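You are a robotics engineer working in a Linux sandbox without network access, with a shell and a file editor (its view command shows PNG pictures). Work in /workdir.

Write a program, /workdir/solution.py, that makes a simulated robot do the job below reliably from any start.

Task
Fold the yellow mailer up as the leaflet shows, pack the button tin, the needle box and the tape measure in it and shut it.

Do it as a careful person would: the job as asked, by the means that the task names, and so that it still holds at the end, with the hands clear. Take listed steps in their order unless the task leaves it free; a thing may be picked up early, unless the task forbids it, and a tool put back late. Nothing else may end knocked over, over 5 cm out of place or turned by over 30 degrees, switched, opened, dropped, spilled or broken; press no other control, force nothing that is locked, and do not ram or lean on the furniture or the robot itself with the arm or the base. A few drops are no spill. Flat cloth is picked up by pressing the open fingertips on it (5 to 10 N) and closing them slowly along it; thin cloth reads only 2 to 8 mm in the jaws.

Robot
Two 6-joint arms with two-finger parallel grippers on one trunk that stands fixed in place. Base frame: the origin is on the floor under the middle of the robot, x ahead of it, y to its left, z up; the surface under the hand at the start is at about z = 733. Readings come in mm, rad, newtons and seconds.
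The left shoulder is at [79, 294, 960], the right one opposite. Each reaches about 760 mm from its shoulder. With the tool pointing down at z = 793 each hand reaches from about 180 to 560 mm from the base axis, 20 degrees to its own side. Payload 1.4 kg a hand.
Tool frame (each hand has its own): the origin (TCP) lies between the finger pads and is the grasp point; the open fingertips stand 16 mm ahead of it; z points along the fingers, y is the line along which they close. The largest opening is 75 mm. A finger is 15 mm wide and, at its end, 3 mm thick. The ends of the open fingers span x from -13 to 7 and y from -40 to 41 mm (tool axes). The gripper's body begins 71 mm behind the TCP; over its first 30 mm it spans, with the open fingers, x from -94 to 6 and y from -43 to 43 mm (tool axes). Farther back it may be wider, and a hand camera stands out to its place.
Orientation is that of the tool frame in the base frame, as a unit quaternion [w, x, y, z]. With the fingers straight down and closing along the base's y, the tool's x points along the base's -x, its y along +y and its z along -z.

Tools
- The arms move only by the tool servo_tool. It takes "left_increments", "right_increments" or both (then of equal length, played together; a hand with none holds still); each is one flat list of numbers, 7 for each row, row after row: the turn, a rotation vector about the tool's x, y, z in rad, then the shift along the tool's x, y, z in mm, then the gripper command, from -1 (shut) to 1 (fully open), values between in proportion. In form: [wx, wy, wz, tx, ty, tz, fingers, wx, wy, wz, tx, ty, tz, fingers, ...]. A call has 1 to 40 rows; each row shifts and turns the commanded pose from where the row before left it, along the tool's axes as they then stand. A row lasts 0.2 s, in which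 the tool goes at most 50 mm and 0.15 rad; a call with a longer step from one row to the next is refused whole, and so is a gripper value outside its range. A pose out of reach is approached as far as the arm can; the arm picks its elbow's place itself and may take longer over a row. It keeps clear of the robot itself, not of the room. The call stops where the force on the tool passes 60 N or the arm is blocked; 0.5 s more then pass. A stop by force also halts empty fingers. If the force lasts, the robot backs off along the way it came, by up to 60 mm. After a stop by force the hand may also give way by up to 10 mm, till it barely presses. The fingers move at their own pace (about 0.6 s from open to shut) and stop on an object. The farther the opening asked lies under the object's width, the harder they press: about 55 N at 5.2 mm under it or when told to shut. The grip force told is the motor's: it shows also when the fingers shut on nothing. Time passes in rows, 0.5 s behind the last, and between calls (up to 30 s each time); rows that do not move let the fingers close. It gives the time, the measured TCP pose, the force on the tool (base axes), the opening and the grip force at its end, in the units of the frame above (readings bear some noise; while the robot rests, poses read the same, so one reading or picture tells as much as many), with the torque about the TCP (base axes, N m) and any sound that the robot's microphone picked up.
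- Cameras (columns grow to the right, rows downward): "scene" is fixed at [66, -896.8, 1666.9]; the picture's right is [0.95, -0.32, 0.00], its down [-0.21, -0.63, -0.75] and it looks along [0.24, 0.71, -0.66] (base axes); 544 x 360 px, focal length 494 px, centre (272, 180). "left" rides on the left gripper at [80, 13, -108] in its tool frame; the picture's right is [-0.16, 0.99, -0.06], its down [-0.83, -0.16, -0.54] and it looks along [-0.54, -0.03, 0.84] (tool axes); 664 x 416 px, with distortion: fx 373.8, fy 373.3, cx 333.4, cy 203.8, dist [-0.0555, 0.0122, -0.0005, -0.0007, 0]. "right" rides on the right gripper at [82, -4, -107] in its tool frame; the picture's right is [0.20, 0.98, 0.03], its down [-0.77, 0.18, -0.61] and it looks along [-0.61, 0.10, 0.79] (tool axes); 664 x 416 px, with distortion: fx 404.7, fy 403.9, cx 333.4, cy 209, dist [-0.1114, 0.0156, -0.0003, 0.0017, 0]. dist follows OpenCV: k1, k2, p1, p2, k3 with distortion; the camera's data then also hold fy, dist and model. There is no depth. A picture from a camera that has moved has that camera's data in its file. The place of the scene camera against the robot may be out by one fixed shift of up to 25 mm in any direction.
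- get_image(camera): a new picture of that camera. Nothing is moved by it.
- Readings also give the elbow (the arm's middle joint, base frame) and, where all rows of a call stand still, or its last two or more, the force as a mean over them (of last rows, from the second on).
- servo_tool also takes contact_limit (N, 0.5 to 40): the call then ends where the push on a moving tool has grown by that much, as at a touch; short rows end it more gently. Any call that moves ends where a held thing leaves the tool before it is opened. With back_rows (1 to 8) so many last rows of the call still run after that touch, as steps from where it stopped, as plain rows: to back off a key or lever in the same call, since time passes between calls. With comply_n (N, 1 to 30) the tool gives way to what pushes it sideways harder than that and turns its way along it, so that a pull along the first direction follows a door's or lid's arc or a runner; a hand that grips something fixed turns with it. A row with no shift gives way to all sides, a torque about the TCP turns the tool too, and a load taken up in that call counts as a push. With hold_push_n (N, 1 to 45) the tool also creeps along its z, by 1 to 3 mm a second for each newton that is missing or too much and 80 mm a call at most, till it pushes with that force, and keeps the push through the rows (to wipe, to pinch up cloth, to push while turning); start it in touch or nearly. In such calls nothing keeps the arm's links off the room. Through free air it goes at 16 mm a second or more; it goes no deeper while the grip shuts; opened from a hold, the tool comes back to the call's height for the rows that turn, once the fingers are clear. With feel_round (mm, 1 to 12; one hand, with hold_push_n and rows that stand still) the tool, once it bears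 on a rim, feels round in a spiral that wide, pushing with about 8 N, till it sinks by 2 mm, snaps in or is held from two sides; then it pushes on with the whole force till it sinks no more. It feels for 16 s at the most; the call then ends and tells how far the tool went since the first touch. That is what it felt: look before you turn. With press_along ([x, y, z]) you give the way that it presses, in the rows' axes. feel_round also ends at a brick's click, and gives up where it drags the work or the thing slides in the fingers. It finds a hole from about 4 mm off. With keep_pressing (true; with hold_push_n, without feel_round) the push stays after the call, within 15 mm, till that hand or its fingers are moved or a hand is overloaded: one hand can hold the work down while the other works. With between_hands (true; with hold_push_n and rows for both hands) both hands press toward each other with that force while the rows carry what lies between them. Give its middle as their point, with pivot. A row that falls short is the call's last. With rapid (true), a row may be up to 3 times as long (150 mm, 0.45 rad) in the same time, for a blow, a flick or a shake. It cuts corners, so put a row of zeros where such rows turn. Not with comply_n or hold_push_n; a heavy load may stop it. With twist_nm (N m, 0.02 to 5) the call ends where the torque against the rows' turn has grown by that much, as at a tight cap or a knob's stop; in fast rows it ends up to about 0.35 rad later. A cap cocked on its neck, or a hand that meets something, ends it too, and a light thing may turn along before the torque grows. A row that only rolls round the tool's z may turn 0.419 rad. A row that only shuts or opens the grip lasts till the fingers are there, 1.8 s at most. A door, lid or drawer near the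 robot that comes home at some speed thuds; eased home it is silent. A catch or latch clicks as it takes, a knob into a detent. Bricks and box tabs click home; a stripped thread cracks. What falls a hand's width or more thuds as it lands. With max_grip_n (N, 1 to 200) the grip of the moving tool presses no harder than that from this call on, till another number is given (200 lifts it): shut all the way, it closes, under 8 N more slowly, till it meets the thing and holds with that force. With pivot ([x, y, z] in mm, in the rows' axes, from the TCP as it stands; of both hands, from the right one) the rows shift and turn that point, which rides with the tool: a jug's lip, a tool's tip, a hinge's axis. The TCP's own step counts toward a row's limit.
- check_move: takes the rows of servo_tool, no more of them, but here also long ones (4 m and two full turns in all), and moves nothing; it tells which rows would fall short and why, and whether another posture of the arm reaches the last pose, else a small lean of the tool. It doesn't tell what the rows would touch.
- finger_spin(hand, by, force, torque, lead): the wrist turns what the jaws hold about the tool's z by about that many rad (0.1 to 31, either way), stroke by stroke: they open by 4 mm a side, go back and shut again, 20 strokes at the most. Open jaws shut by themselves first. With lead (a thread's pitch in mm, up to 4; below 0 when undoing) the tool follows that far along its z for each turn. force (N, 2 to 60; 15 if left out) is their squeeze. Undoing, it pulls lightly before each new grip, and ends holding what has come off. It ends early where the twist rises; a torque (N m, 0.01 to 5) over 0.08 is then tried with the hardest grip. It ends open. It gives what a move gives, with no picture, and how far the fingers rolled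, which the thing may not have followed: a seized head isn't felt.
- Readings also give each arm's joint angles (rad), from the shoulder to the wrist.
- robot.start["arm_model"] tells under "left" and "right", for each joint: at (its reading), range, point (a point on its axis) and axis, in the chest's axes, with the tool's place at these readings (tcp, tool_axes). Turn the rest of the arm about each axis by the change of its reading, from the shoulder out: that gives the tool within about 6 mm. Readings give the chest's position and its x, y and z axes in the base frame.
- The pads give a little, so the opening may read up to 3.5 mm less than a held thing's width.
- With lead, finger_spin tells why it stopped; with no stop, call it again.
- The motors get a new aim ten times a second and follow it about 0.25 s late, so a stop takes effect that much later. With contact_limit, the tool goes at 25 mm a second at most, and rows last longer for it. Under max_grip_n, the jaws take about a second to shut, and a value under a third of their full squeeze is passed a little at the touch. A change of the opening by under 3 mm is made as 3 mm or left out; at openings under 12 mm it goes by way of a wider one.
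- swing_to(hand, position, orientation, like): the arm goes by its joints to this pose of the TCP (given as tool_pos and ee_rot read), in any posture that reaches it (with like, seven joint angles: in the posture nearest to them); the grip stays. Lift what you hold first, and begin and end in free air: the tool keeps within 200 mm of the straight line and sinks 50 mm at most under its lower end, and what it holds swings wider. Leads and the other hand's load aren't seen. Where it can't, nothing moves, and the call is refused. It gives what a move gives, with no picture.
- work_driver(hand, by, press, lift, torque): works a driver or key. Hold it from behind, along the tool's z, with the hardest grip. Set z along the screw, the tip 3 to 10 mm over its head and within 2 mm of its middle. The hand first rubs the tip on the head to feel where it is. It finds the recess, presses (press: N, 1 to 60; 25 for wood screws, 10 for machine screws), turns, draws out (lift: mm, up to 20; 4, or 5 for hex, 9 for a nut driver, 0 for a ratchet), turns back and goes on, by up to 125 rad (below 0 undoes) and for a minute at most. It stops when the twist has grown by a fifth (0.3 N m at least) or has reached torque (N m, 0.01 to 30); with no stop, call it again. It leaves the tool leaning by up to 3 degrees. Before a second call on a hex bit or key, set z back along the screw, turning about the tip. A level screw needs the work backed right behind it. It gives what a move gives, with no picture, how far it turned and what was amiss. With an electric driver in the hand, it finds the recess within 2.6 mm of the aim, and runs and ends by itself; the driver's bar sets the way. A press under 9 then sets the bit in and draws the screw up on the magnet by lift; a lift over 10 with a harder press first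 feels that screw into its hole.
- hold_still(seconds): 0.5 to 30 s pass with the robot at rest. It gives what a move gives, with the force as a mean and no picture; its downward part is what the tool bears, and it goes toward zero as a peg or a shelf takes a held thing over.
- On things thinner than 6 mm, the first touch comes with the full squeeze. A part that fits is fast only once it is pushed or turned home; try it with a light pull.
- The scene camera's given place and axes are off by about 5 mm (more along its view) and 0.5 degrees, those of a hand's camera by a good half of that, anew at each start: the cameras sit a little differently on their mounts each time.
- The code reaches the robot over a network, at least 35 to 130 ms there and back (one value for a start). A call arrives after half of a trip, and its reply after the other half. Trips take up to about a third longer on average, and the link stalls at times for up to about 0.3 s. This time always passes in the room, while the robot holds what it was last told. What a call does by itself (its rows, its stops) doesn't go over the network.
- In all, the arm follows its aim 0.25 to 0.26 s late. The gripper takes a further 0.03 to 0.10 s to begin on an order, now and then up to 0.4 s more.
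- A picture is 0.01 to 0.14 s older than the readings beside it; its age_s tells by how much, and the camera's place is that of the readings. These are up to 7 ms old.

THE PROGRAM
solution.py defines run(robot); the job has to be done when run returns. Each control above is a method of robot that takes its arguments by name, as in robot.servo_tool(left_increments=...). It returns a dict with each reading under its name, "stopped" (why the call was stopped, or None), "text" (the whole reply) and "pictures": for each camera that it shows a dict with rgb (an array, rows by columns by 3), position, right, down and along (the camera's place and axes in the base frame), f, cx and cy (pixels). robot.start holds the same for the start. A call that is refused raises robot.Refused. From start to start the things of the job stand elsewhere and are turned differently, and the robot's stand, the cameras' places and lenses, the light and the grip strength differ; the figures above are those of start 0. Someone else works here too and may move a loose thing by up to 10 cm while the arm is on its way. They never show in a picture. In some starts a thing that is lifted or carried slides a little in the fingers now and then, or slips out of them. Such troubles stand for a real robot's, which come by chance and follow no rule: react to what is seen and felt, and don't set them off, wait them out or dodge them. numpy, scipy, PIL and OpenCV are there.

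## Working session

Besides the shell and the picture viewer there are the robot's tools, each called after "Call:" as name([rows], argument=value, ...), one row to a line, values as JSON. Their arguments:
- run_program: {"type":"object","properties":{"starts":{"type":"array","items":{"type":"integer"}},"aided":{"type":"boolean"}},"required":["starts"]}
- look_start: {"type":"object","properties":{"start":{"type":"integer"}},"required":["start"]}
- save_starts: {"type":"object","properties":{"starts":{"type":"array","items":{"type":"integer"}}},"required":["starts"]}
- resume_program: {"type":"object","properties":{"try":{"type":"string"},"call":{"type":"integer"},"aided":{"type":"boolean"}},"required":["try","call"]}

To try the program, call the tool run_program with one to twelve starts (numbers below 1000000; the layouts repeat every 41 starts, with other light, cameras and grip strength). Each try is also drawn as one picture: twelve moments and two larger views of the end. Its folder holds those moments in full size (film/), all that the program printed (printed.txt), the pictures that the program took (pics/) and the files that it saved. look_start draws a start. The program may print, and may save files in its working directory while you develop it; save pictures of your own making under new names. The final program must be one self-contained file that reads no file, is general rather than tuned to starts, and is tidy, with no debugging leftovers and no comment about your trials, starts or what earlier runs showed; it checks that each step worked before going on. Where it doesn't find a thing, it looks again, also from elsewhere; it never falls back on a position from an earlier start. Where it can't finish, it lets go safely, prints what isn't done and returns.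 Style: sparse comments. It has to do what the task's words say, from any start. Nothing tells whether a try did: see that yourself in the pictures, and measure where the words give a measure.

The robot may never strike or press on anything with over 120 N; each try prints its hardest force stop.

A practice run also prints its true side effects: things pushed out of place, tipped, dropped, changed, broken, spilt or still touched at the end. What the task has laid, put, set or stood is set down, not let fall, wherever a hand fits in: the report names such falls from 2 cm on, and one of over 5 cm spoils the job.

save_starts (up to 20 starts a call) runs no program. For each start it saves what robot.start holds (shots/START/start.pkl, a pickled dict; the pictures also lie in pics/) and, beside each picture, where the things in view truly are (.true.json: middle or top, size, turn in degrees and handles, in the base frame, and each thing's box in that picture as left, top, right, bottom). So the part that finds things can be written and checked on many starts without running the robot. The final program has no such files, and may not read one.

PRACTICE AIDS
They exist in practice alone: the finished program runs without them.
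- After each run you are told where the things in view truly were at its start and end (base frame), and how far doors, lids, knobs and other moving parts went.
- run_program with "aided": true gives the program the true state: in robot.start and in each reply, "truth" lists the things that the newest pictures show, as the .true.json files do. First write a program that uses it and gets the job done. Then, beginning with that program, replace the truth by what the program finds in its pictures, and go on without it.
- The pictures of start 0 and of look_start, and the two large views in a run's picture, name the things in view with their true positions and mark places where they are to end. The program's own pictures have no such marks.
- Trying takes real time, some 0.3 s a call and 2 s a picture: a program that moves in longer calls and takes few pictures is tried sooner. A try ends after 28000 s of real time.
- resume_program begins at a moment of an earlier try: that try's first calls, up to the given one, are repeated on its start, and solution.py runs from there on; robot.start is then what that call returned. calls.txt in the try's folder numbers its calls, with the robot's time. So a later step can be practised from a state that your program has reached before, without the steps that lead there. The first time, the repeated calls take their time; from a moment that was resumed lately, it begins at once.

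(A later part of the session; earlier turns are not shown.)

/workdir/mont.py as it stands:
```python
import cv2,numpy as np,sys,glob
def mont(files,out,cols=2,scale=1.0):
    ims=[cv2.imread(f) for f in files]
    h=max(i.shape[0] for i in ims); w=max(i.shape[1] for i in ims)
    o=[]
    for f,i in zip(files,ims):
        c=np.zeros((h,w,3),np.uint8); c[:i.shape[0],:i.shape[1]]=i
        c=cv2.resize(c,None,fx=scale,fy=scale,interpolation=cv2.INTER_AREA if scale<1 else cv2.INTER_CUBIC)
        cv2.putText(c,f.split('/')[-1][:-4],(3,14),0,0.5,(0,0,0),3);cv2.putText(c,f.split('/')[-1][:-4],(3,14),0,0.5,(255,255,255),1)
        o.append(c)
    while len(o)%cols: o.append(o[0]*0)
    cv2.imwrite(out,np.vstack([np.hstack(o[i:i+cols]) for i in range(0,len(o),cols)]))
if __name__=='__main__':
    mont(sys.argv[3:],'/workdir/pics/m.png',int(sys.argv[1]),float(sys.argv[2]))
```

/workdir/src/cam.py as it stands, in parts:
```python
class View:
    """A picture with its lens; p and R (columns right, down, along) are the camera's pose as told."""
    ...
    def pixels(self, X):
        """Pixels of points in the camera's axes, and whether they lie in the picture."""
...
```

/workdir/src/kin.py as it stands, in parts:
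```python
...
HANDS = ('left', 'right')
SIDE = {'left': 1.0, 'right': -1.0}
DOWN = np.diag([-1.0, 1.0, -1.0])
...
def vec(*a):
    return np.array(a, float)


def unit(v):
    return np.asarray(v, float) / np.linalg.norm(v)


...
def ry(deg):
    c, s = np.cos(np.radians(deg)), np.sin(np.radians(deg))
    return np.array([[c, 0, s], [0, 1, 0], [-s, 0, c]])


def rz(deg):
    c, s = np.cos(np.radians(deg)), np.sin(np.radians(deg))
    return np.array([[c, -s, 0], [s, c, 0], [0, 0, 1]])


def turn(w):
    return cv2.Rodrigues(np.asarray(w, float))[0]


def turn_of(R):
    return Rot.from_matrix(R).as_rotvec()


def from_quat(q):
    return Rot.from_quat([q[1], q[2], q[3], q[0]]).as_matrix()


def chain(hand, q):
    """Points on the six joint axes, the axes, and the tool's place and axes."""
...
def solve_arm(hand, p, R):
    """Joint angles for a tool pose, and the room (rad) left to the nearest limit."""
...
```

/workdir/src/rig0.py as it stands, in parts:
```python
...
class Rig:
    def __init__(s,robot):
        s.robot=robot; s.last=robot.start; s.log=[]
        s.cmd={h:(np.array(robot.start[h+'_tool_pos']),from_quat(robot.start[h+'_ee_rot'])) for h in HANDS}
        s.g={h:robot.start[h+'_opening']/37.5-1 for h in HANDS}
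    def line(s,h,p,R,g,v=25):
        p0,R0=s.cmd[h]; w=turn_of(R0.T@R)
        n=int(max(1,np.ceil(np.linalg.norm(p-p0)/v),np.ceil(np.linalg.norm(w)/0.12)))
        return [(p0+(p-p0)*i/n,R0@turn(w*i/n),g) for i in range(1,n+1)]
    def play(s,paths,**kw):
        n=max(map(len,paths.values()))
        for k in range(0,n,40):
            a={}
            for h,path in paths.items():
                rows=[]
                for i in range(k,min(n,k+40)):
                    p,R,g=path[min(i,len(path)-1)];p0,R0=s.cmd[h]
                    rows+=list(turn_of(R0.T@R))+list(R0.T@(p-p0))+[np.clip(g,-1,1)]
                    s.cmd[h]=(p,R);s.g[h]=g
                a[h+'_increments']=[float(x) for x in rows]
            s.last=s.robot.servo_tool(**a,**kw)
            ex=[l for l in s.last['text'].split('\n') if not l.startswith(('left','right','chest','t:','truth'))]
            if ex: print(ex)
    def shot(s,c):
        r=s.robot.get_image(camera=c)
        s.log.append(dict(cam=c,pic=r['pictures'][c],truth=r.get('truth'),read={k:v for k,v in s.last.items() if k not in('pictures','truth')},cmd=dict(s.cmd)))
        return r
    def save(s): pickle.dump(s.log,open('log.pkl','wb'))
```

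View /workdir/pics/m.png

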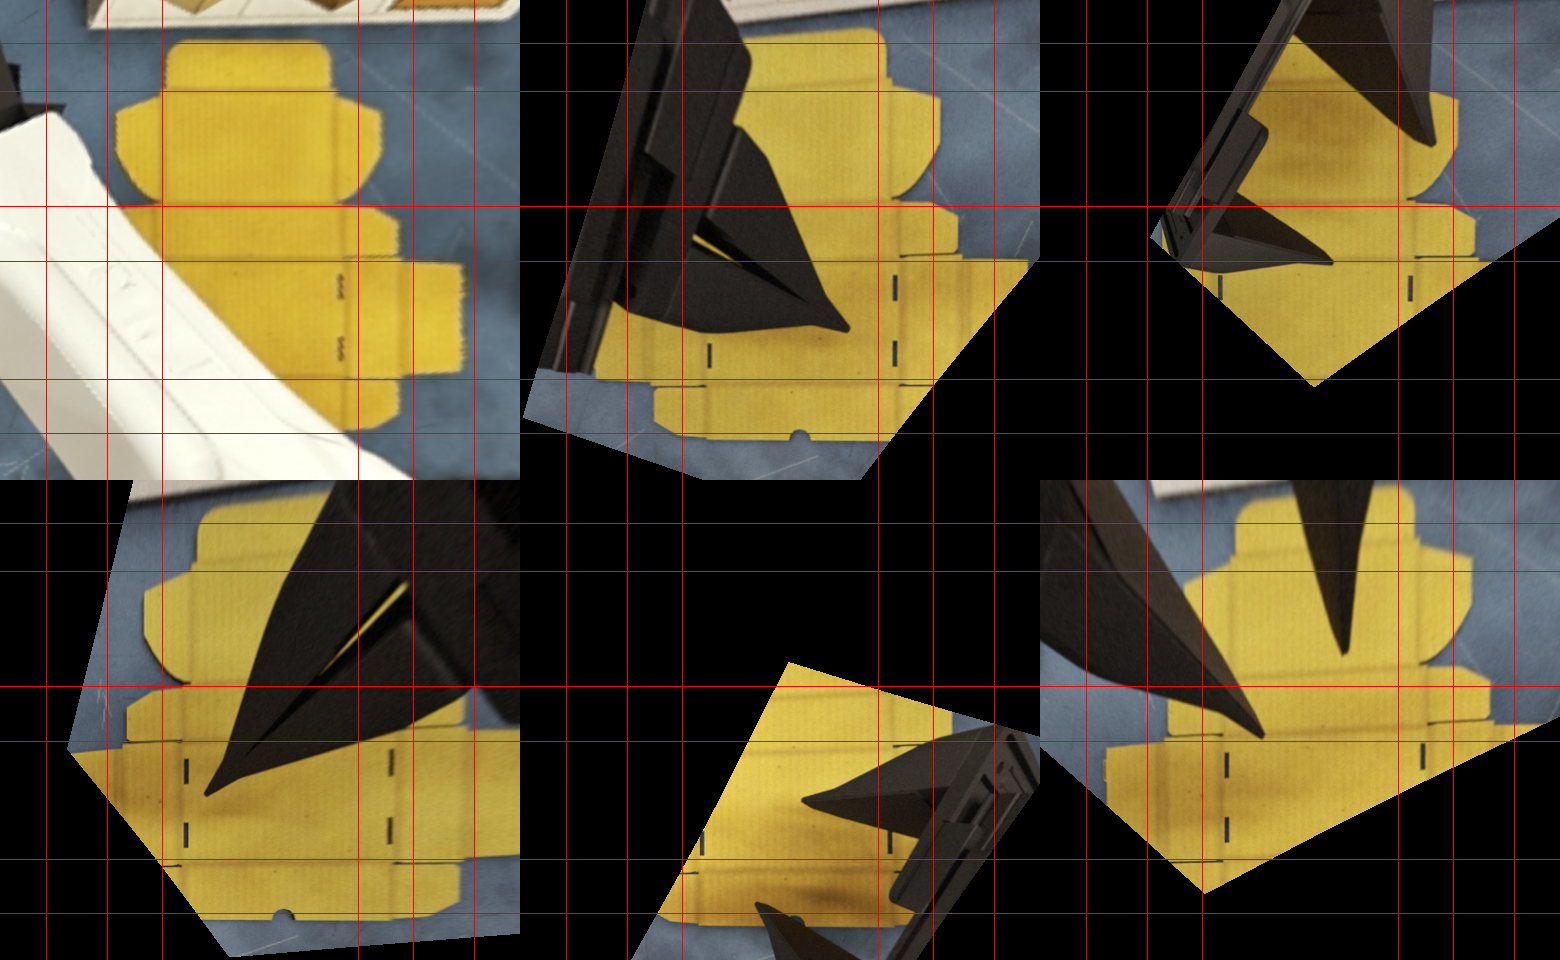

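```bash
cd /workdir; cat > t5.py <<'E'
import pickle,sys
exec(open('src/kin.py').read()+open('src/cam.py').read())
np.set_printoptions(precision=2,suppress=True,linewidth=200)
half=[[(10,-113.5),(95,-113.5)],[(95,-112),(123,-110),(147,-97),(147,-62)],[(154,-56),(211,-55),(211,-46)],[(211,-18),(211,18)],[(211,46),(211,55),(154,56)],[(147,62),(147,97),(123,110),(100,112)],[(127,175),(127,210),(87,224)],[(85,232),(84,258)],[(66,277),(0,277)],
 [(89.5,20),(89.5,44),(93.5,44),(93.5,20),(89.5,20)],[(89.5,-44),(89.5,-20),(93.5,-20),(93.5,-44),(89.5,-44)]]
P=[];N=[]
for pl in half:
    for a,b in zip(pl,pl[1:]):
        a=vec(*a);b=vec(*b);n=max(1,int(np.linalg.norm(b-a)/4));t=unit(b-a)
        for i in range(n):
            p=a+(b-a)*(i+.5)/n
            for s in (1,-1): P.append([s*p[0],p[1],0]);N.append([s*t[1],-t[0],0])
P=np.array(P);N=np.array(N)
def fit(v,p,R):
    im=v.rgb.astype('f4'); yel=(im[...,0]+im[...,1])/2-im[...,2]; val=im.max(-1)
    for rad in (70,50,30,15,8,4,3):
        uv,ok=v.pixels((P-p)@R);n=v.pixels((P+N-p)@R)[0]-uv;n/=np.linalg.norm(n,axis=1)[:,None]+1e-9
        s=np.arange(-rad-8,rad+8.1,.5)
        g=(uv[:,None]+n[:,None]*s[:,None]).astype('f4')
        Y=cv2.remap(yel,g,None,1,borderMode=cv2.BORDER_REPLICATE);V=cv2.remap(val,g,None,1)
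        Rr=cv2.remap(im[...,0],g,None,1,borderMode=cv2.BORDER_REPLICATE)
        d=(Y[:,14:-18]-Y[:,18:-14])*(Y[:,10:-22]>50)*((V[:,32:]>65))
        if rad<5: d=(Rr[:,14:-18]-Rr[:,18:-14])*(d>10)
        i=(d*np.exp(-.5*(s[16:-16]/rad)**2)).argmax(1);r=np.arange(len(i));ok&=(d[r,i]>20)&(i>0)&(i<d.shape[1]-1)
        i=np.clip(i,1,d.shape[1]-2)
        off=s[16:-16][i]+np.clip(.25*(d[r,i-1]-d[r,i+1])/(d[r,i-1]-2*d[r,i]+d[r,i+1]-1e-6),-.5,.5)
        t=(uv+n*off[:,None])[ok];n=n[ok];Q=P[ok]
        f=lambda x:np.r_[((v.pixels((Q-p-x[:3])@(R@turn(x[3:]/300)))[0]-t)*n).sum(1),x[:3]*rad/30,x[3:]*.02]
        x=least_squares(f,np.zeros(6),loss='cauchy',f_scale=rad/6).x
        res=f(x)[:-6]
        p=p+x[:3];R=R@turn(x[3:]/300)
    return p,R,len(res),np.median(abs(res))
X,Y=np.meshgrid(np.arange(-230,230.01,1/3),np.arange(290,-125.,-1/3))
G=np.stack([X,Y,X*0],-1);acc=np.zeros(G.shape);wt=np.zeros(X.shape)
D={}
for run,c,yaw in (('37',vec(350,-85,742),-92),('38',vec(373,-48,731),-87.5),('13',vec(421,-17,740),-88.6)):
  L=pickle.load(open(f'runs/006_start{run}/log.pkl','rb'));Rm=rz(yaw);D[run]=[]
  for e in L:
    v=View(e['pic']);p0=Rm.T@(v.p-c);R0=Rm.T@v.R
    p,R,n,m=fit(v,p0,R0)
    if run=='37':print(e['cam'],Rm@(p-p0),np.degrees(turn_of(R0.T@R)),n,round(m,2))
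    if n>100 and m<0.6:
        D[run].append(dict(cam=e['cam'],p=Rm@p+c,R=Rm@R,p0=v.p,R0=v.R,read=e['read'],n=n,cmd=e['cmd']))
        if e['cam']=='scene': continue
        Xc=(G-p)@R;uv,ok=v.pixels(Xc)
        im=cv2.remap(v.rgb[:,:,::-1],uv.astype('f4'),None,1)
        dark=cv2.dilate(cv2.erode((v.rgb.max(-1)<75).astype('u1'),np.ones((9,9))),np.ones((25,25)))
        w=ok*(1-cv2.remap(dark,uv.astype('f4'),None,0))*(p[2]/np.maximum(np.linalg.norm(Xc,axis=-1),200))**6
        acc+=im*w[...,None];wt+=w
pickle.dump(D,open('cal.pkl','wb'))
im=(acc/(wt[...,None]+1e-12)).astype('u1');cv2.imwrite('pics/mosaic.png',im)
E
python3 t5.py
```

```text
scene [ -3.27 -10.75  -3.25] [ 0.1  -0.03  0.03] 197 0.23
left [  7.63   6.52 -14.25] [-2.54  1.9   1.33] 193 0.4
left [ 5.67  0.68 -8.26] [-1.56  3.29  1.35] 194 0.27
left [ 19.77   2.48 -11.71] [ 1.71  5.29 -0.68] 56 0.27
left [10.82  7.23 -9.7 ] [-0.81  2.92  0.85] 94 0.48
left [5.21 3.41 0.86] [2.54 1.03 0.08] 165 0.28
left [8.12 7.23 1.47] [2.96 0.63 1.14] 216 0.36
scene [ -8.84 -15.    -6.5 ] [ 0.21 -0.37  0.39] 299 0.25
left [17.48  9.02 -2.73] [ 0.24 -1.78 -0.69] 75 0.25
left [ 8.93  0.8  -0.45] [ 3.95 -0.23  1.49] 73 0.18
left [ 6.23  3.77 -0.36] [ 1.92 -3.01  0.85] 125 0.37
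left [ 8.99 -1.78  3.21] [ 1.71 -2.21  1.01] 137 0.32
left [ 7.42  8.37 -4.97] [1.5  1.22 2.34] 166 0.43
left [ 6.73  8.76 -8.68] [0.08 1.65 2.71] 137 0.45
scene [-10.47 -15.6   -5.88] [ 0.2  -0.48  0.43] 270 0.22
left [ 9.52  0.49 -1.05] [ 3.12 -1.99 -0.14] 114 0.25
left [ 6.62 -1.32  0.17] [2.79 0.89 1.62] 143 0.39
left [ 4.56  4.48 -5.97] [0.35 1.9  1.27] 128 0.4
left [  7.24   9.64 -15.94] [-2.55  1.38  2.23] 217 0.41
left [ 7.99  1.87 -1.61] [2.68 2.17 1.69] 122 0.27
left [9.17 3.81 0.55] [ 2.71 -0.69  0.14] 94 0.24
scene [ -3.83 -15.81  -1.89] [-0.12 -0.16 -0.06] 295 0.22
left [ 4.43  5.06 -7.74] [-0.92  2.34  1.89] 158 0.35
left [ 3.72 -1.84 -0.89] [ 1.77 -2.8  -0.87] 213 0.36
left [ 2.58 -0.2  -2.73] [0.   3.34 1.  ] 114 0.37
left [ 4.75  3.64 -5.61] [0.81 2.07 1.56] 171 0.5
left [7.01 4.75 2.17] [ 2.9  -0.07 -0.29] 149 0.26
left [ 5.87  3.02 -9.48] [-0.9   3.15  1.58] 80 0.32
scene [ -9.2  -12.71  -9.66] [ 0.44 -0.34  0.35] 255 0.26
left [ 8.04  5.7  -0.02] [ 2.87 -0.21  1.54] 154 0.2
left [ 2.3   0.66 -2.41] [ 1.51 -3.53 -0.37] 100 0.36
right [-2.96 -0.67  4.56] [ 0.13 -2.   -1.74] 105 0.33
right [-7.06  2.41  5.75] [ 0.3  -1.94 -0.55] 121 0.21
right [8.17 0.93 5.29] [ 1.84 -0.07 -0.17] 100 0.22
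right [ 0.58 -0.84  3.59] [ 0.72 -0.65 -0.37] 125 0.36
right [-2.5   3.19  1.64] [-0.7  -0.88 -0.73] 176 0.36
right [ 0.47  2.05 -0.49] [ 0.57 -1.42 -0.47] 147 0.21
scene [-78.32 181.03  -8.51] [6.43 0.33 3.68] 73 0.2
right [-1.98  2.67  1.34] [-1.05 -0.24 -0.05] 90 0.27
right [-0.21  6.73  5.2 ] [ 2.34 -0.13 -0.09] 129 0.54
right [-1.24  0.8   2.28] [ 0.54 -1.52 -0.58] 86 0.27
right [ 1.63 -0.99  6.59] [ 1.59 -0.49 -0.07] 138 0.31
right [ 0.59 -1.24  4.49] [ 1.56 -0.5  -0.61] 112 0.25
right [-0.73  0.64  3.46] [ 0.7   0.33 -0.11] 128 0.4
scene [-370.18   51.25 -569.49] [ 32.06 -15.76  -8.56] 57 1.32
right [-0.47  5.51 -3.08] [ 1.5  -1.64 -1.66] 119 0.43
right [-2.76  0.78 -0.26] [ 0.11 -0.35 -0.5 ] 116 0.35
right [ 1.66 -0.12  2.89] [ 1.07 -0.79 -0.13] 135 0.25
right [-4.16  3.81 -8.6 ] [-2.03 -0.18 -0.9 ] 91 0.22
right [ 1.78 -1.66  3.48] [ 0.68 -0.71 -0.02] 155 0.24
right [-7.15 -2.26 -2.8 ] [-1.54 -0.27 -0.64] 74 0.2
scene [-323.88  150.03 -511.75] [ 30.06 -12.62  -1.78] 69 1.33
right [7.29 0.65 4.9 ] [ 2.03 -0.03 -0.08] 119 0.28
right [1.92 1.46 3.37] [ 1.41 -0.48  0.15] 101 0.23
right [4.   0.36 3.55] [ 1.07 -0.12  0.38] 137 0.3
right [ 0.92 -0.04  3.56] [ 0.66 -0.76 -0.52] 177 0.31
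right [ 2.81 -3.23  2.29] [ 0.4  -0.21  1.65] 111 0.48
right [0.51 5.23 7.18] [ 2.4  -0.71 -0.35] 61 0.41
scene [ 12.4  -14.87   4.84] [-0.59  0.68 -0.16] 134 0.19
right [3.8  2.05 6.58] [ 1.66  0.6  -0.43] 100 0.23
right [-0.1   0.69  3.17] [ 0.47 -0.84 -0.32] 160 0.23
```

View /workdir/pics/mosaic.png

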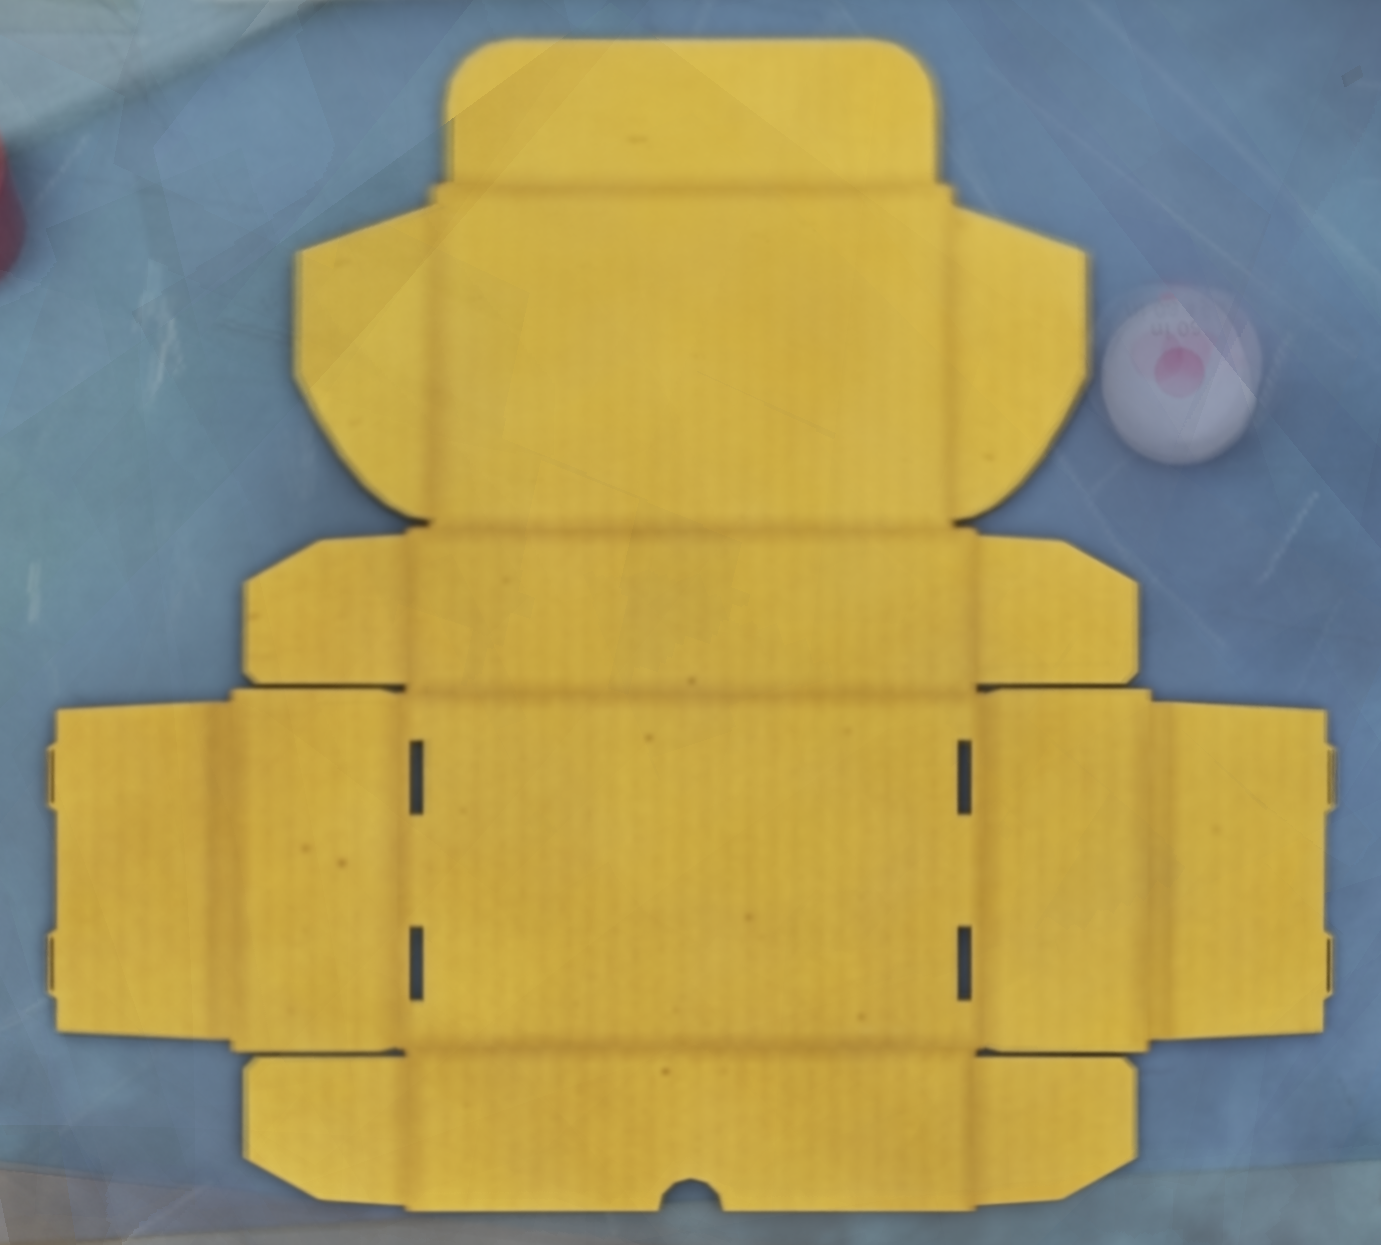

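```bash
cd /workdir; python3 - <<'E'
s=open('t5.py').read()
a=s.index('half=');b=s.index('P=[];')
s=s[:a]+'''half=[[(10.5,-113.5),(95,-113.5)],[(96,-111.7),(123.7,-109.7),(149,-95.7),(149,-66)],[(154,-56),(211.7,-53),(211.7,-44)],[(211.7,-18),(211.7,18)],[(211.7,44),(211.7,53),(154,56)],[(149,66),(149,95.7),(123.7,109.7),(100,111.5)],[(105,124.3),(116.7,138.3),(132,165),(132,205.7),(87.5,221.3)],[(82.3,232),(82,256)],[(62,277),(0,277)],
 [(89.3,18.7),(89.3,43),(93.7,43),(93.7,18.7),(89.3,18.7)],[(89.3,-43),(89.3,-18.7),(93.7,-18.7),(93.7,-43),(89.3,-43)]]
'''+s[b:]
s=s.replace("if run=='37':print","if 0:print")
open('t5.py','w').write(s)
E
python3 t5.py
cat > t6.py <<'E'
import pickle,sys
exec(open('src/kin.py').read()+open('src/cam.py').read())
np.set_printoptions(precision=2,suppress=True,linewidth=200)
im=cv2.imread('pics/mosaic.png').astype(float)[...,2]
def edge(x,y,dx,dy):
    s=np.arange(-4,4,.1);v=cv2.remap(im,((x+s*dx+230)*3).astype('f4'),((290-y-s*dy)*3).astype('f4'),cv2.INTER_CUBIC).ravel()
    i=np.argmax(v[:-6]-v[6:]);return round(s[i+3],1)
print([edge(*a) for a in [(132,185,1,0),(-132,185,-1,0),(149,80,1,0),(-149,-80,-1,0),(211.7,0,1,0),(-211.7,0,-1,0),(0,277,0,1),(50,-113.5,0,-1),(82.3,240,1,0),(-82.3,240,-1,0)]])
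D=pickle.load(open('cal.pkl','rb'))
for run in D:
  for h in HANDS:
    E=[e for e in D[run] if e['cam']==h]
    rows=[]
    for e in E:
        pt=np.array(e['read'][h+'_tool_pos']);Rt=from_quat(e['read'][h+'_ee_rot'])
        q=solve_arm(h,pt,Rt)[0]
        dR=e['R']@e['R0'].T
        pt2=e['p']+dR@(pt-e['p0'])
        q2=solve_arm(h,pt2,dR@Rt)[0]
        P,A,_,_=chain(h,q)
        com=P[4]+Rt@vec(5,0,70)
        tq=[np.cross(com-P[j],[0,0,-1])@A[j] for j in range(6)]
        rows.append(np.r_[np.degrees(q),np.degrees(q2-q),tq[3:],pt2-pt])
    rows=np.array(rows);print(run,h,len(rows),rows[:,6:12].mean(0),rows[:,6:12].std(0),rows[:,15:].mean(0),rows[:,15:].std(0))
    if run=='37' and h=='left':
        np.set_printoptions(precision=1);print(rows[np.argsort(rows[:,13])]);np.set_printoptions(precision=2)
E
python3 t6.py
```

```text
[np.float64(0.2), np.float64(0.2), np.float64(0.1), np.float64(0.2), np.float64(0.2), np.float64(0.1), np.float64(0.2), np.float64(0.0), np.float64(-0.4), np.float64(-0.5)]
37 left 23 [-0.89  1.95 -2.04  2.75  1.47 -1.24] [0.32 0.79 1.6  1.19 0.57 0.4 ] [ 6.18  9.64 -6.57] [2.43 2.22 3.67]
[[ 57.2  43.8  94.2  39.1 135.  -50.9  -0.7   1.5  -1.1   1.    1.5  -1.6   3.1 -52.2   2.4   5.9   5.3  -1.6]
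 [ 66.2  34.7 117.9  -2.9 124.2 -67.   -1.6   1.1  -0.5   1.6  -0.5  -2.2  63.6 -37.2   3.3   7.5  10.   -7. ]
 [ 71.6  56.9  59.   67.6 114.4 -46.8  -1.1   2.1  -1.8   2.3   1.6  -1.2 -11.8 -32.2   1.2  10.4   9.4  -4.2]
 [ 65.9  42.3  79.4  53.7 115.9 -10.5  -1.3   1.3  -0.7   1.5   1.2  -1.7   6.1 -31.3   2.2   9.6  11.4  -3.2]
 [ 61.5  46.2  86.1  61.3 115.8  -3.1  -1.2   0.9  -0.6   0.8   1.6  -1.6 -37.2 -29.9   2.    9.4   8.1   0. ]
 [ 62.8  40.9  88.1  57.1 107.  -32.7  -1.4   1.6  -1.4   1.9   1.4  -1.4 -19.2 -22.9   0.9  10.    9.8  -1.6]
 [ 52.2  29.1 110.4   2.  103.4 -85.4  -0.6   1.5  -1.    2.3   0.7  -1.3  87.3 -16.5   3.2   2.6   8.1 -10.4]
 [ 44.5  23.3  98.4  34.5  97.7 -74.6  -0.3   1.8  -1.4   2.3   1.   -0.8  56.2 -13.    2.1   1.2   6.2  -7.1]
 [ 67.7  61.2  43.7  72.7 102.4 103.8  -0.6   2.1  -2.    3.    2.5  -0.8   7.3 -10.3  -0.5   8.5  13.8 -10.1]
 [ 50.3  37.7  94.6  36.7  95.4   5.   -1.2   1.8  -2.1   2.9   1.2  -1.4  22.7  -6.1   0.4   6.7  11.9  -3.6]
 [ 55.3  48.9  62.   65.5  95.9  30.2  -0.8   2.   -2.2   2.7   1.7  -1.1   4.8  -4.6   0.3   6.7  11.1  -5.3]
 [ 47.3  35.5  90.   50.4  89.1 -27.2  -0.9   1.9  -2.2   2.7   1.4  -1.    5.9  -1.2   0.1   6.    9.6  -2.6]
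 [ 50.6  18.9 109.3  23.8  91.5  74.9  -1.1   1.4  -0.6   2.    0.9  -1.7  66.4   2.6  -2.2   5.   12.3 -11. ]
 [ 56.7  60.8  41.1  77.6  80.   16.8  -0.6   5.   -8.3   6.5   2.2  -0.8  -3.3  13.6  -0.8   8.    9.2  -4.8]
 [ 36.5  32.4  96.1  34.1  81.6  86.2  -0.9   1.6  -1.5   2.5   1.4  -1.3  42.3  14.5  -1.5   3.8  11.5  -9.5]
 [ 47.6  42.9  76.1  62.9  81.8  70.2  -0.8   2.   -2.3   2.9   2.   -1.1  -6.4  14.7  -0.1   6.   10.9  -6.1]
 [ 54.9  37.6  82.   43.1  79.6 112.3  -1.1   1.5  -0.9   2.7   1.7  -1.4  44.1  16.4  -1.1   7.2  13.8 -13.1]
 [ 39.6  27.1  94.3  60.3  71.8 -24.1  -0.8   2.6  -2.9   3.    1.6  -0.9  -8.8  20.   -1.5   6.8   7.6  -3.2]
 [ 32.   15.9 124.   20.1  72.   39.3  -0.8   2.2  -2.1   2.6   1.5  -0.7  44.   23.2  -2.2   4.7   7.8  -7.6]
 [ 42.2  44.8  73.2  36.9  69.3  75.4  -0.6   1.8  -2.2   3.6   1.9  -0.9  57.4  26.5  -2.5   4.6  10.3 -12.1]
 [ 30.8  54.1  53.3  72.4  66.8  51.2  -0.3   2.8  -4.2   3.8   1.9  -0.7  -2.5  31.1  -1.3   2.5   7.   -6.6]
 [ 44.1  30.6 114.1  14.4  54.   81.9  -1.    1.8  -2.    4.3   1.7  -1.9  45.   42.2  -2.2   5.5   9.4 -11.4]
 [ 32.5  43.7  83.9  39.1  52.4  47.5  -0.6   2.4  -3.2   4.2   1.6  -1.3  26.   44.4  -2.9   3.8   7.3  -8.8]]
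37 right 24 [-0.1  -0.08 -0.24  0.4   1.05  0.23] [0.37 0.4  0.56 0.33 0.22 0.32] [ 1.76 -2.42  1.77] [2.65 1.48 1.45]
38 left 25 [ 0.7   2.11 -2.66  1.85  3.99 -2.74] [0.49 0.53 1.06 0.72 0.33 0.54] [ 6.04  1.73 -4.36] [4.56 3.27 6.1 ]
38 right 26 [-1.79  2.31 -3.43  4.59 -0.45  0.63] [0.69 0.91 2.09 1.92 0.42 0.87] [  3.34 -10.45  -0.19] [3.13 4.97 5.41]
13 left 25 [-0.24  0.54 -0.21  0.56  0.02 -1.05] [0.24 0.49 0.95 0.8  0.29 0.26] [-0.17  3.31 -3.2 ] [1.31 1.8  1.16]
13 right 26 [ 1.7  -1.13  3.32 -4.36  2.61  2.84] [0.28 1.1  1.96 1.22 0.42 0.48] [-3.1   6.55 -2.9 ] [1.87 1.18 4.03]
```

```bash
cd /workdir; cat > t7.py <<'E'
import pickle,sys
exec(open('src/kin.py').read()+open('src/cam.py').read())
np.set_printoptions(precision=2,suppress=True,linewidth=200)
D=pickle.load(open('cal.pkl','rb'))
def grav(h,q):
    P,A,p,R=chain(h,q)
    ms=[((P[1]+P[2])/2,1.4,1),((P[2]+P[3])/2,1.0,2),((P[3]+P[4])/2,.45,3),(P[4]+R@vec(0,0,30),.4,4),(P[4]+R@vec(5,0,80),.7,5)]
    return np.array([sum(np.cross(c-P[j],[0,0,-9.81*m])@A[j] for c,m,k in ms if k>=j)/1000 for j in range(6)])
G=dict(off=(6,3),bt=(3,10),br=(3,1),tt=(3,10),tr=(3,1),comp=(6,2),gain=(6,2),back=(6,1),ln=(3,3),sc=(12,1))
def model(h,q,tq,x):
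    g=lambda k:x.get(k,np.zeros(G[k][0]))
    q2=q+np.radians(g('off')+g('comp')*tq/vec(1,8,6,1,1,1)+g('gain')*(q-vec(.8,.7,1.5,.7,1.57,0))+g('back')*np.tanh(tq*10)+g('sc')[:6]*np.sin(q)+g('sc')[6:]*np.cos(q))
    P,A,p,R=chain(h,q2)
    p=p+sum(g('ln')[i]*unit(P[i+2]-P[i+1]) for i in range(3))
    p=p+R@g('tt');R=R@turn(np.radians(g('tr')))
    B=turn(np.radians(g('br')));c=vec(400,0,735)
    return B@(p-c)+c+g('bt'),B@R
for run in D:
  for h in HANDS:
    S=[]
    for e in [e for e in D[run] if e['cam']==h]:
        pt=np.array(e['read'][h+'_tool_pos']);Rt=from_quat(e['read'][h+'_ee_rot'])
        q=solve_arm(h,pt,Rt)[0];dR=e['R']@e['R0'].T
        S.append((q,grav(h,q),e['p']+dR@(pt-e['p0']),dR@Rt))
    for keys in (['off','bt','tt'],['off','bt','br','tt','tr'],['off','bt','br','tt','tr','gain'],['off','bt','br','tt','tr','comp'],['off','bt','br','tt','tr','back'],['off','bt','br','tt','tr','comp','back'],['off','bt','br','tt','tr','comp','gain'],list(G)):
        sg=np.concatenate([[G[k][1]]*G[k][0] for k in keys])
        un=lambda v:dict(zip(keys,np.split(v,np.cumsum([G[k][0] for k in keys]))))
        def f(v):
            r=[];x=un(v)
            for q,tq,p,R in S:
                a,B=model(h,q,tq,x);r+=[a-p,np.degrees(turn_of(B@R.T))*3]
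            return np.r_[np.concatenate(r),v/sg*.3]
        v=least_squares(f,sg*0.,max_nfev=4).x;r=f(v)[:-len(v)].reshape(-1,6)
        print(run,h,keys[5:] or len(keys),r[:,:3].std(0),r[:,3:].std(0)/3)
        if keys[-2:]==['comp','gain']: print('     ',' '.join(f'{k} {a}' for k,a in un(v).items()))
E
python3 t7.py
```

```text
37 left 3 [1.43 1.51 1.21] [0.45 0.37 0.31]
37 left 5 [1.34 1.1  0.73] [0.29 0.26 0.19]
37 left ['gain'] [0.95 0.85 0.58] [0.31 0.22 0.22]
37 left ['comp'] [1.17 0.93 0.59] [0.29 0.23 0.19]
37 left ['back'] [1.22 0.99 0.67] [0.28 0.22 0.19]
37 left ['comp', 'back'] [1.16 0.92 0.59] [0.29 0.23 0.19]
37 left ['comp', 'gain'] [0.87 0.82 0.57] [0.28 0.23 0.22]
      off [-1.05  1.   -0.37  1.48  0.88 -0.1 ] bt [ 3.   -2.25 -0.65] br [ 0.95 -0.28 -1.45] tt [-1.93  0.51 -0.66] tr [ 0.12 -0.34 -0.26] comp [-0.   -0.26  0.48  0.71 -0.43 -0.27] gain [-0.73 -0.25 -0.14  0.24 -0.35  0.03]
37 left ['comp', 'gain', 'back', 'ln', 'sc'] [0.84 0.77 0.51] [0.24 0.23 0.2 ]
37 right 3 [0.94 0.73 0.95] [0.23 0.27 0.21]
37 right 5 [0.89 0.73 0.74] [0.22 0.18 0.17]
37 right ['gain'] [0.62 0.61 0.59] [0.19 0.17 0.13]
37 right ['comp'] [0.69 0.66 0.62] [0.16 0.16 0.13]
37 right ['back'] [0.87 0.66 0.69] [0.18 0.13 0.13]
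37 right ['comp', 'back'] [0.71 0.6  0.58] [0.16 0.14 0.12]
37 right ['comp', 'gain'] [0.59 0.56 0.58] [0.16 0.16 0.13]
      off [-0.31 -0.54 -0.17  0.3   0.47 -0.25] bt [ 2.69  2.27 -0.32] br [-0.21 -0.49  0.25] tt [ 2.91 -1.5  -2.56] tr [0.28 0.09 0.63] comp [ 0.    0.52  0.44  0.36  0.81 -0.13] gain [-0.48 -0.18  0.05 -0.16  0.05 -0.05]
37 right ['comp', 'gain', 'back', 'ln', 'sc'] [0.53 0.47 0.55] [0.16 0.14 0.13]
38 left 3 [2.03 1.86 1.52] [0.35 0.25 0.19]
38 left 5 [1.65 1.64 1.23] [0.26 0.29 0.13]
38 left ['gain'] [0.86 1.03 0.52] [0.29 0.21 0.23]
38 left ['comp'] [1.38 1.39 0.81] [0.3  0.22 0.15]
38 left ['back'] [1.32 1.45 1.16] [0.29 0.22 0.15]
38 left ['comp', 'back'] [1.32 1.37 0.72] [0.31 0.23 0.15]
38 left ['comp', 'gain'] [0.69 0.85 0.51] [0.29 0.22 0.23]
      off [ 0.42  0.63 -1.21  0.85  3.15 -2.15] bt [ 1.98 -1.81 -0.57] br [ 0.98 -0.25 -0.21] tt [-0.16  1.98  0.74] tr [ 0.04 -0.31  0.61] comp [ 0.    0.23  0.48  0.72 -0.27 -0.19] gain [-1.08 -0.76  0.01  0.33  0.05  0.02]
38 left ['comp', 'gain', 'back', 'ln', 'sc'] [0.62 0.72 0.47] [0.28 0.18 0.21]
38 right 3 [2.3  3.06 2.23] [0.39 0.38 0.25]
38 right 5 [1.9  1.75 1.38] [0.26 0.29 0.18]
38 right ['gain'] [1.55 1.32 0.99] [0.25 0.26 0.22]
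38 right ['comp'] [1.54 1.76 1.13] [0.27 0.29 0.18]
38 right ['back'] [1.77 1.77 1.38] [0.23 0.27 0.18]
38 right ['comp', 'back'] [1.53 1.74 1.07] [0.28 0.28 0.18]
38 right ['comp', 'gain'] [1.3  1.25 1.06] [0.28 0.27 0.22]
      off [-2.36  1.02 -0.99  2.39 -1.56  1.29] bt [ 1.79  0.91 -0.56] br [-1.22  0.09  1.71] tt [ 1.53  0.6  -1.06] tr [ 0.11 -0.    0.82] comp [ 0.    0.04  0.61  0.52 -0.17 -0.09] gain [-0.94 -0.81  0.21  0.58 -0.01 -0.01]
38 right ['comp', 'gain', 'back', 'ln', 'sc'] [1.12 1.07 0.9 ] [0.25 0.25 0.24]
13 left 3 [0.97 1.01 0.93] [0.29 0.26 0.24]
13 left 5 [0.84 0.88 0.62] [0.27 0.24 0.16]
13 left ['gain'] [0.69 0.63 0.47] [0.26 0.2  0.12]
13 left ['comp'] [0.76 0.74 0.55] [0.25 0.22 0.15]
13 left ['back'] [0.8  0.8  0.57] [0.26 0.19 0.15]
13 left ['comp', 'back'] [0.75 0.71 0.54] [0.24 0.2  0.15]
13 left ['comp', 'gain'] [0.69 0.61 0.48] [0.25 0.21 0.12]
      off [-0.69  0.9   0.47  0.12 -0.54 -0.44] bt [ 3.81 -3.02  0.64] br [ 0.22 -0.67 -0.51] tt [ 1.13 -0.88 -1.61] tr [-0.11  0.16  0.39] comp [ 0.   -0.6   0.6   0.14 -0.6   0.12] gain [-0.46  0.15 -0.62 -0.51 -0.79 -0.05]
13 left ['comp', 'gain', 'back', 'ln', 'sc'] [0.7  0.57 0.46] [0.22 0.2  0.11]
13 right 3 [1.61 1.44 1.05] [0.29 0.36 0.31]
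13 right 5 [1.08 0.71 1.13] [0.33 0.19 0.15]
13 right ['gain'] [0.59 0.7  0.38] [0.2  0.14 0.13]
13 right ['comp'] [0.8  0.66 0.47] [0.24 0.16 0.15]
13 right ['back'] [1.1  0.74 1.2 ] [0.26 0.18 0.13]
13 right ['comp', 'back'] [0.77 0.61 0.47] [0.22 0.16 0.13]
13 right ['comp', 'gain'] [0.6  0.7  0.37] [0.2  0.13 0.13]
      off [ 1.34 -0.71  0.96 -2.18  2.06  1.18] bt [-1.32 -0.81 -0.02] br [ 0.16 -1.12 -0.56] tt [-0.91  0.54  3.03] tr [-0.17  0.31  0.7 ] comp [-0.    0.29 -0.1   0.24  0.4   0.13] gain [-0.28  0.   -0.72 -0.64 -0.24  0.01]
13 right ['comp', 'gain', 'back', 'ln', 'sc'] [0.56 0.59 0.34] [0.17 0.12 0.13]
```

```bash
cd /workdir
cat > src/e3.py <<'E'
def run(robot):
    import os
    print(os.getcwd(),os.path.exists('/workdir/cal.pkl'))
    g=Rig(robot)
    g.cmd={h:(vec(330,SIDE[h]*400,900),DOWN) for h in HANDS}
    def mv(h,p,R,gr):
        path=g.line(h,vec(*p),R,gr); m=min(solve_arm(h,a,b)[1] for a,b,_ in path)
        if m<0.05: print('bad',h,p,m)
        g.play({h:path+[path[-1]]*3})
    mv('right',(400,-90,900),rz(60)@ry(12)@DOWN,1)
    R=rz(-70)@ry(-75)@DOWN
    mv('left',(400,50,860),R,-1)
    for a,gr in ((0,-1),(0,1),(45,1),(90,1),(90,-1),(45,-1),(-45,-1),(-90,-1)):
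        Q=R@rz(a)
        mv('left',vec(410,-110,795)+Q@vec(44,0,0),Q,gr)
        g.shot('right')
    g.save()
E
cat src/kin.py src/rig0.py src/e3.py > solution.py; tail -4 runs/006_start13/calls.txt
```

```text
115 188.0 s get_image
116 190.8 s servo_tool
117 190.9 s check_move
118 191.0 s check_move
```

Call:
resume_program(try="006_start13", call=118)

```text
start 13: the program ran to its end; ended at 209 s after 18 calls; force stops 0; side effects: mk box left side is still touched; picture: runs/007_start13/film.png
truly, at the start (base frame, mm): yellow mailer middle [421.0, -17.0, 739.0], turned -89.0 degrees; button tin middle [678.0, -290.0, 748.0], turned -78.0 degrees; yellow mailer inside top [425.0, -17.0, 740.0], turned -89.0 degrees; needle box middle [534.0, 245.0, 747.0], turned -121.0 degrees; tape measure middle [425.0, 371.0, 747.0], turned 58.0 degrees; yellow mailer right front ear middle [339.0, -140.0, 739.0], turned to -0.0 degrees (shut 90.0, open 0.0); yellow mailer left inner wall middle [417.0, 170.0, 739.0], turned to 0.0 degrees (shut 90.0, open 0.0); yellow mailer left wall top middle [417.0, 139.0, 739.0], turned to 0.0 degrees (shut 90.0, open 0.0); yellow mailer left front ear middle [333.0, 101.0, 739.0], turned to -0.0 degrees (shut 90.0, open 0.0); yellow mailer front wall middle [335.0, -20.0, 739.0], turned to 0.0 degrees (shut 90.0, open 0.0); yellow mailer left outer wall middle [418.0, 109.0, 739.0], turned to -0.0 degrees (shut 90.0, open 0.0); yellow mailer right outer wall middle [425.0, -143.0, 739.0], turned to -0.0 degrees (shut 90.0, open 0.0); yellow mailer right wall top middle [425.0, -174.0, 739.0], turned to 0.0 degrees (shut 90.0, open 0.0); yellow mailer right inner wall middle [426.0, -204.0, 739.0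], turned to 0.0 degrees (shut 90.0, open 0.0); yellow mailer left back ear middle [503.0, 106.0, 739.0], turned to 0.0 degrees (shut 90.0, open 0.0); yellow mailer right back ear middle [510.0, -136.0, 739.0], turned to 0.0 degrees (shut 90.0, open 0.0)
truly, at the end (base frame, mm): yellow mailer middle [457.0, -62.0, 739.0], turned -86.0 degrees; button tin middle [678.0, -290.0, 748.0], turned -78.0 degrees; yellow mailer inside top [461.0, -61.0, 740.0], turned -86.0 degrees; needle box middle [534.0, 245.0, 747.0], turned -121.0 degrees; tape measure middle [425.0, 371.0, 747.0], turned 58.0 degrees; yellow mailer front wall middle [371.0, -68.0, 739.0], turned to 0.1 degrees (shut 90.0, open 0.0); yellow mailer back wall middle [543.0, -56.0, 739.0], turned to -0.0 degrees (shut 90.0, open 0.0); yellow mailer right outer wall middle [465.0, -187.0, 739.0], turned to -0.0 degrees (shut 90.0, open 0.0); yellow mailer left outer wall middle [448.0, 64.0, 739.0], turned to -0.0 degrees (shut 90.0, open 0.0); yellow mailer right front ear middle [380.0, -188.0, 739.0], turned to -0.0 degrees (shut 90.0, open 0.0); yellow mailer left front ear middle [363.0, 53.0, 739.0], turned to 0.0 degrees (shut 90.0, open 0.0); yellow mailer right wall top middle [468.0, -218.0, 739.0], turned to 0.0 degrees (shut 90.0, open 0.0); yellow mailer right back ear middle [550.0, -176.0, 739.0], turned to 0.0 degrees (shut 90.0, open 0.0); yellow mailer left wall top middle [446.0, 95.0, 739.0], turned to 0.2 degrees (shut 90.0, open 0.0); yellow mailer left back ear middle [533.0, 65.0, 739.0], turned to 0.0 degrees (shut 90.0, open 0.0); yellow mailer right inner wall middle [470.0, -248.0, 739.0], turned to 0.0 degrees (shut 90.0, open 0.0)
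truly, parts that move: yellow mailer right front ear turns from 90 (shut) to 0 (open) degrees: -0 at the start, -0 to -0 on the way, -0 at the end; yellow mailer left inner wall turns from 90 (shut) to 0 (open) degrees: 0 at the start, 0 to 0 on the way, 0 at the end; yellow mailer left wall top turns from 90 (shut) to 0 (open) degrees: 0 at the start, 0 to 0.2 on the way, 0.2 at the end; yellow mailer left front ear turns from 90 (shut) to 0 (open) degrees: -0 at the start, -0 to -0 on the way, 0 at the end; yellow mailer front wall turns from 90 (shut) to 0 (open) degrees: 0 at the start, 0 to 0.1 on the way, 0.1 at the end; yellow mailer left outer wall turns from 90 (shut) to 0 (open) degrees: -0 at the start, -0 to -0 on the way, -0 at the end; yellow mailer right outer wall turns from 90 (shut) to 0 (open) degrees: -0 at the start, -0 to -0 on the way, -0 at the end; yellow mailer right wall top turns from 90 (shut) to 0 (open) degrees: 0 at the start, 0 to 0 on the way, 0 at the end
/workdir/runs/007_start13 True
bad right (400, -90, 900) -0.01864133303510762
```

```bash
cd /workdir; d=$(ls -d runs/* | tail -1); echo $d; head -3 $d/calls.txt; python3 mont.py 3 0.8 $(ls $d/pics/*right.png | tail -8)
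```

```text
runs/007_start13
1 3.2 s servo_tool
2 3.2 s get_image
3 7.4 s servo_tool
```

View /workdir/pics/m.png

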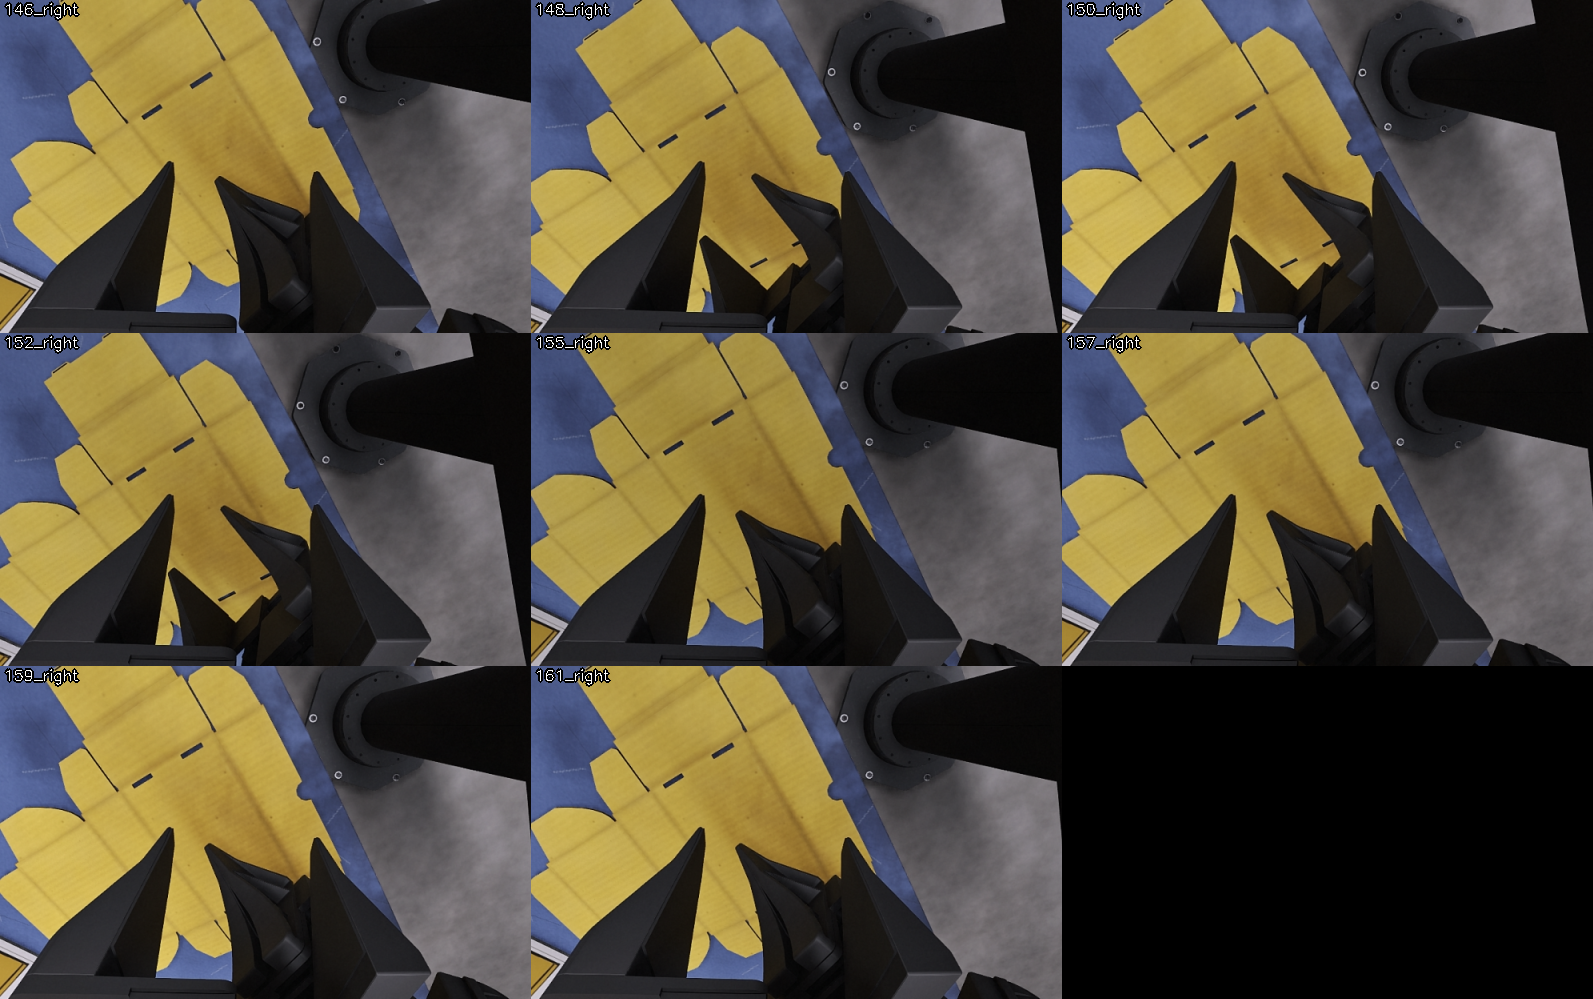

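```bash
cd /workdir; python3 - <<'E'
s=open('src/rig0.py').read()
s=s.replace("('left','right','chest','t:','truth')","('left_','right_','left joints','right joints','chest','t:','truth')")
open('src/rig0.py','w').write(s)
E
cat > src/e3.py <<'E'
def run(robot):
    g=Rig(robot)
    g.cmd={h:(vec(330,SIDE[h]*400,900),DOWN) for h in HANDS}
    def mv(h,p,R,gr):
        path=g.line(h,vec(*p),R,gr); m=min(solve_arm(h,a,b)[1] for a,b,_ in path)
        if m<0.05: print('bad',h,p,m)
        g.play({h:path+[path[-1]]*3})
    mv('right',(400,-130,870),rz(75)@ry(-60)@DOWN,1)
    for a,gr in ((-15,-1),(-15,1),(30,1),(65,1),(65,-1),(30,-1),(-60,-1),(-105,-1),(-105,1)):
        Q=rz(a)@DOWN
        mv('left',vec(425,-20,770)+Q@vec(30,0,0),Q,gr)
        g.shot('right')
    g.save()
E
cat src/kin.py src/rig0.py src/e3.py > solution.py
```

```text
(no output)
```

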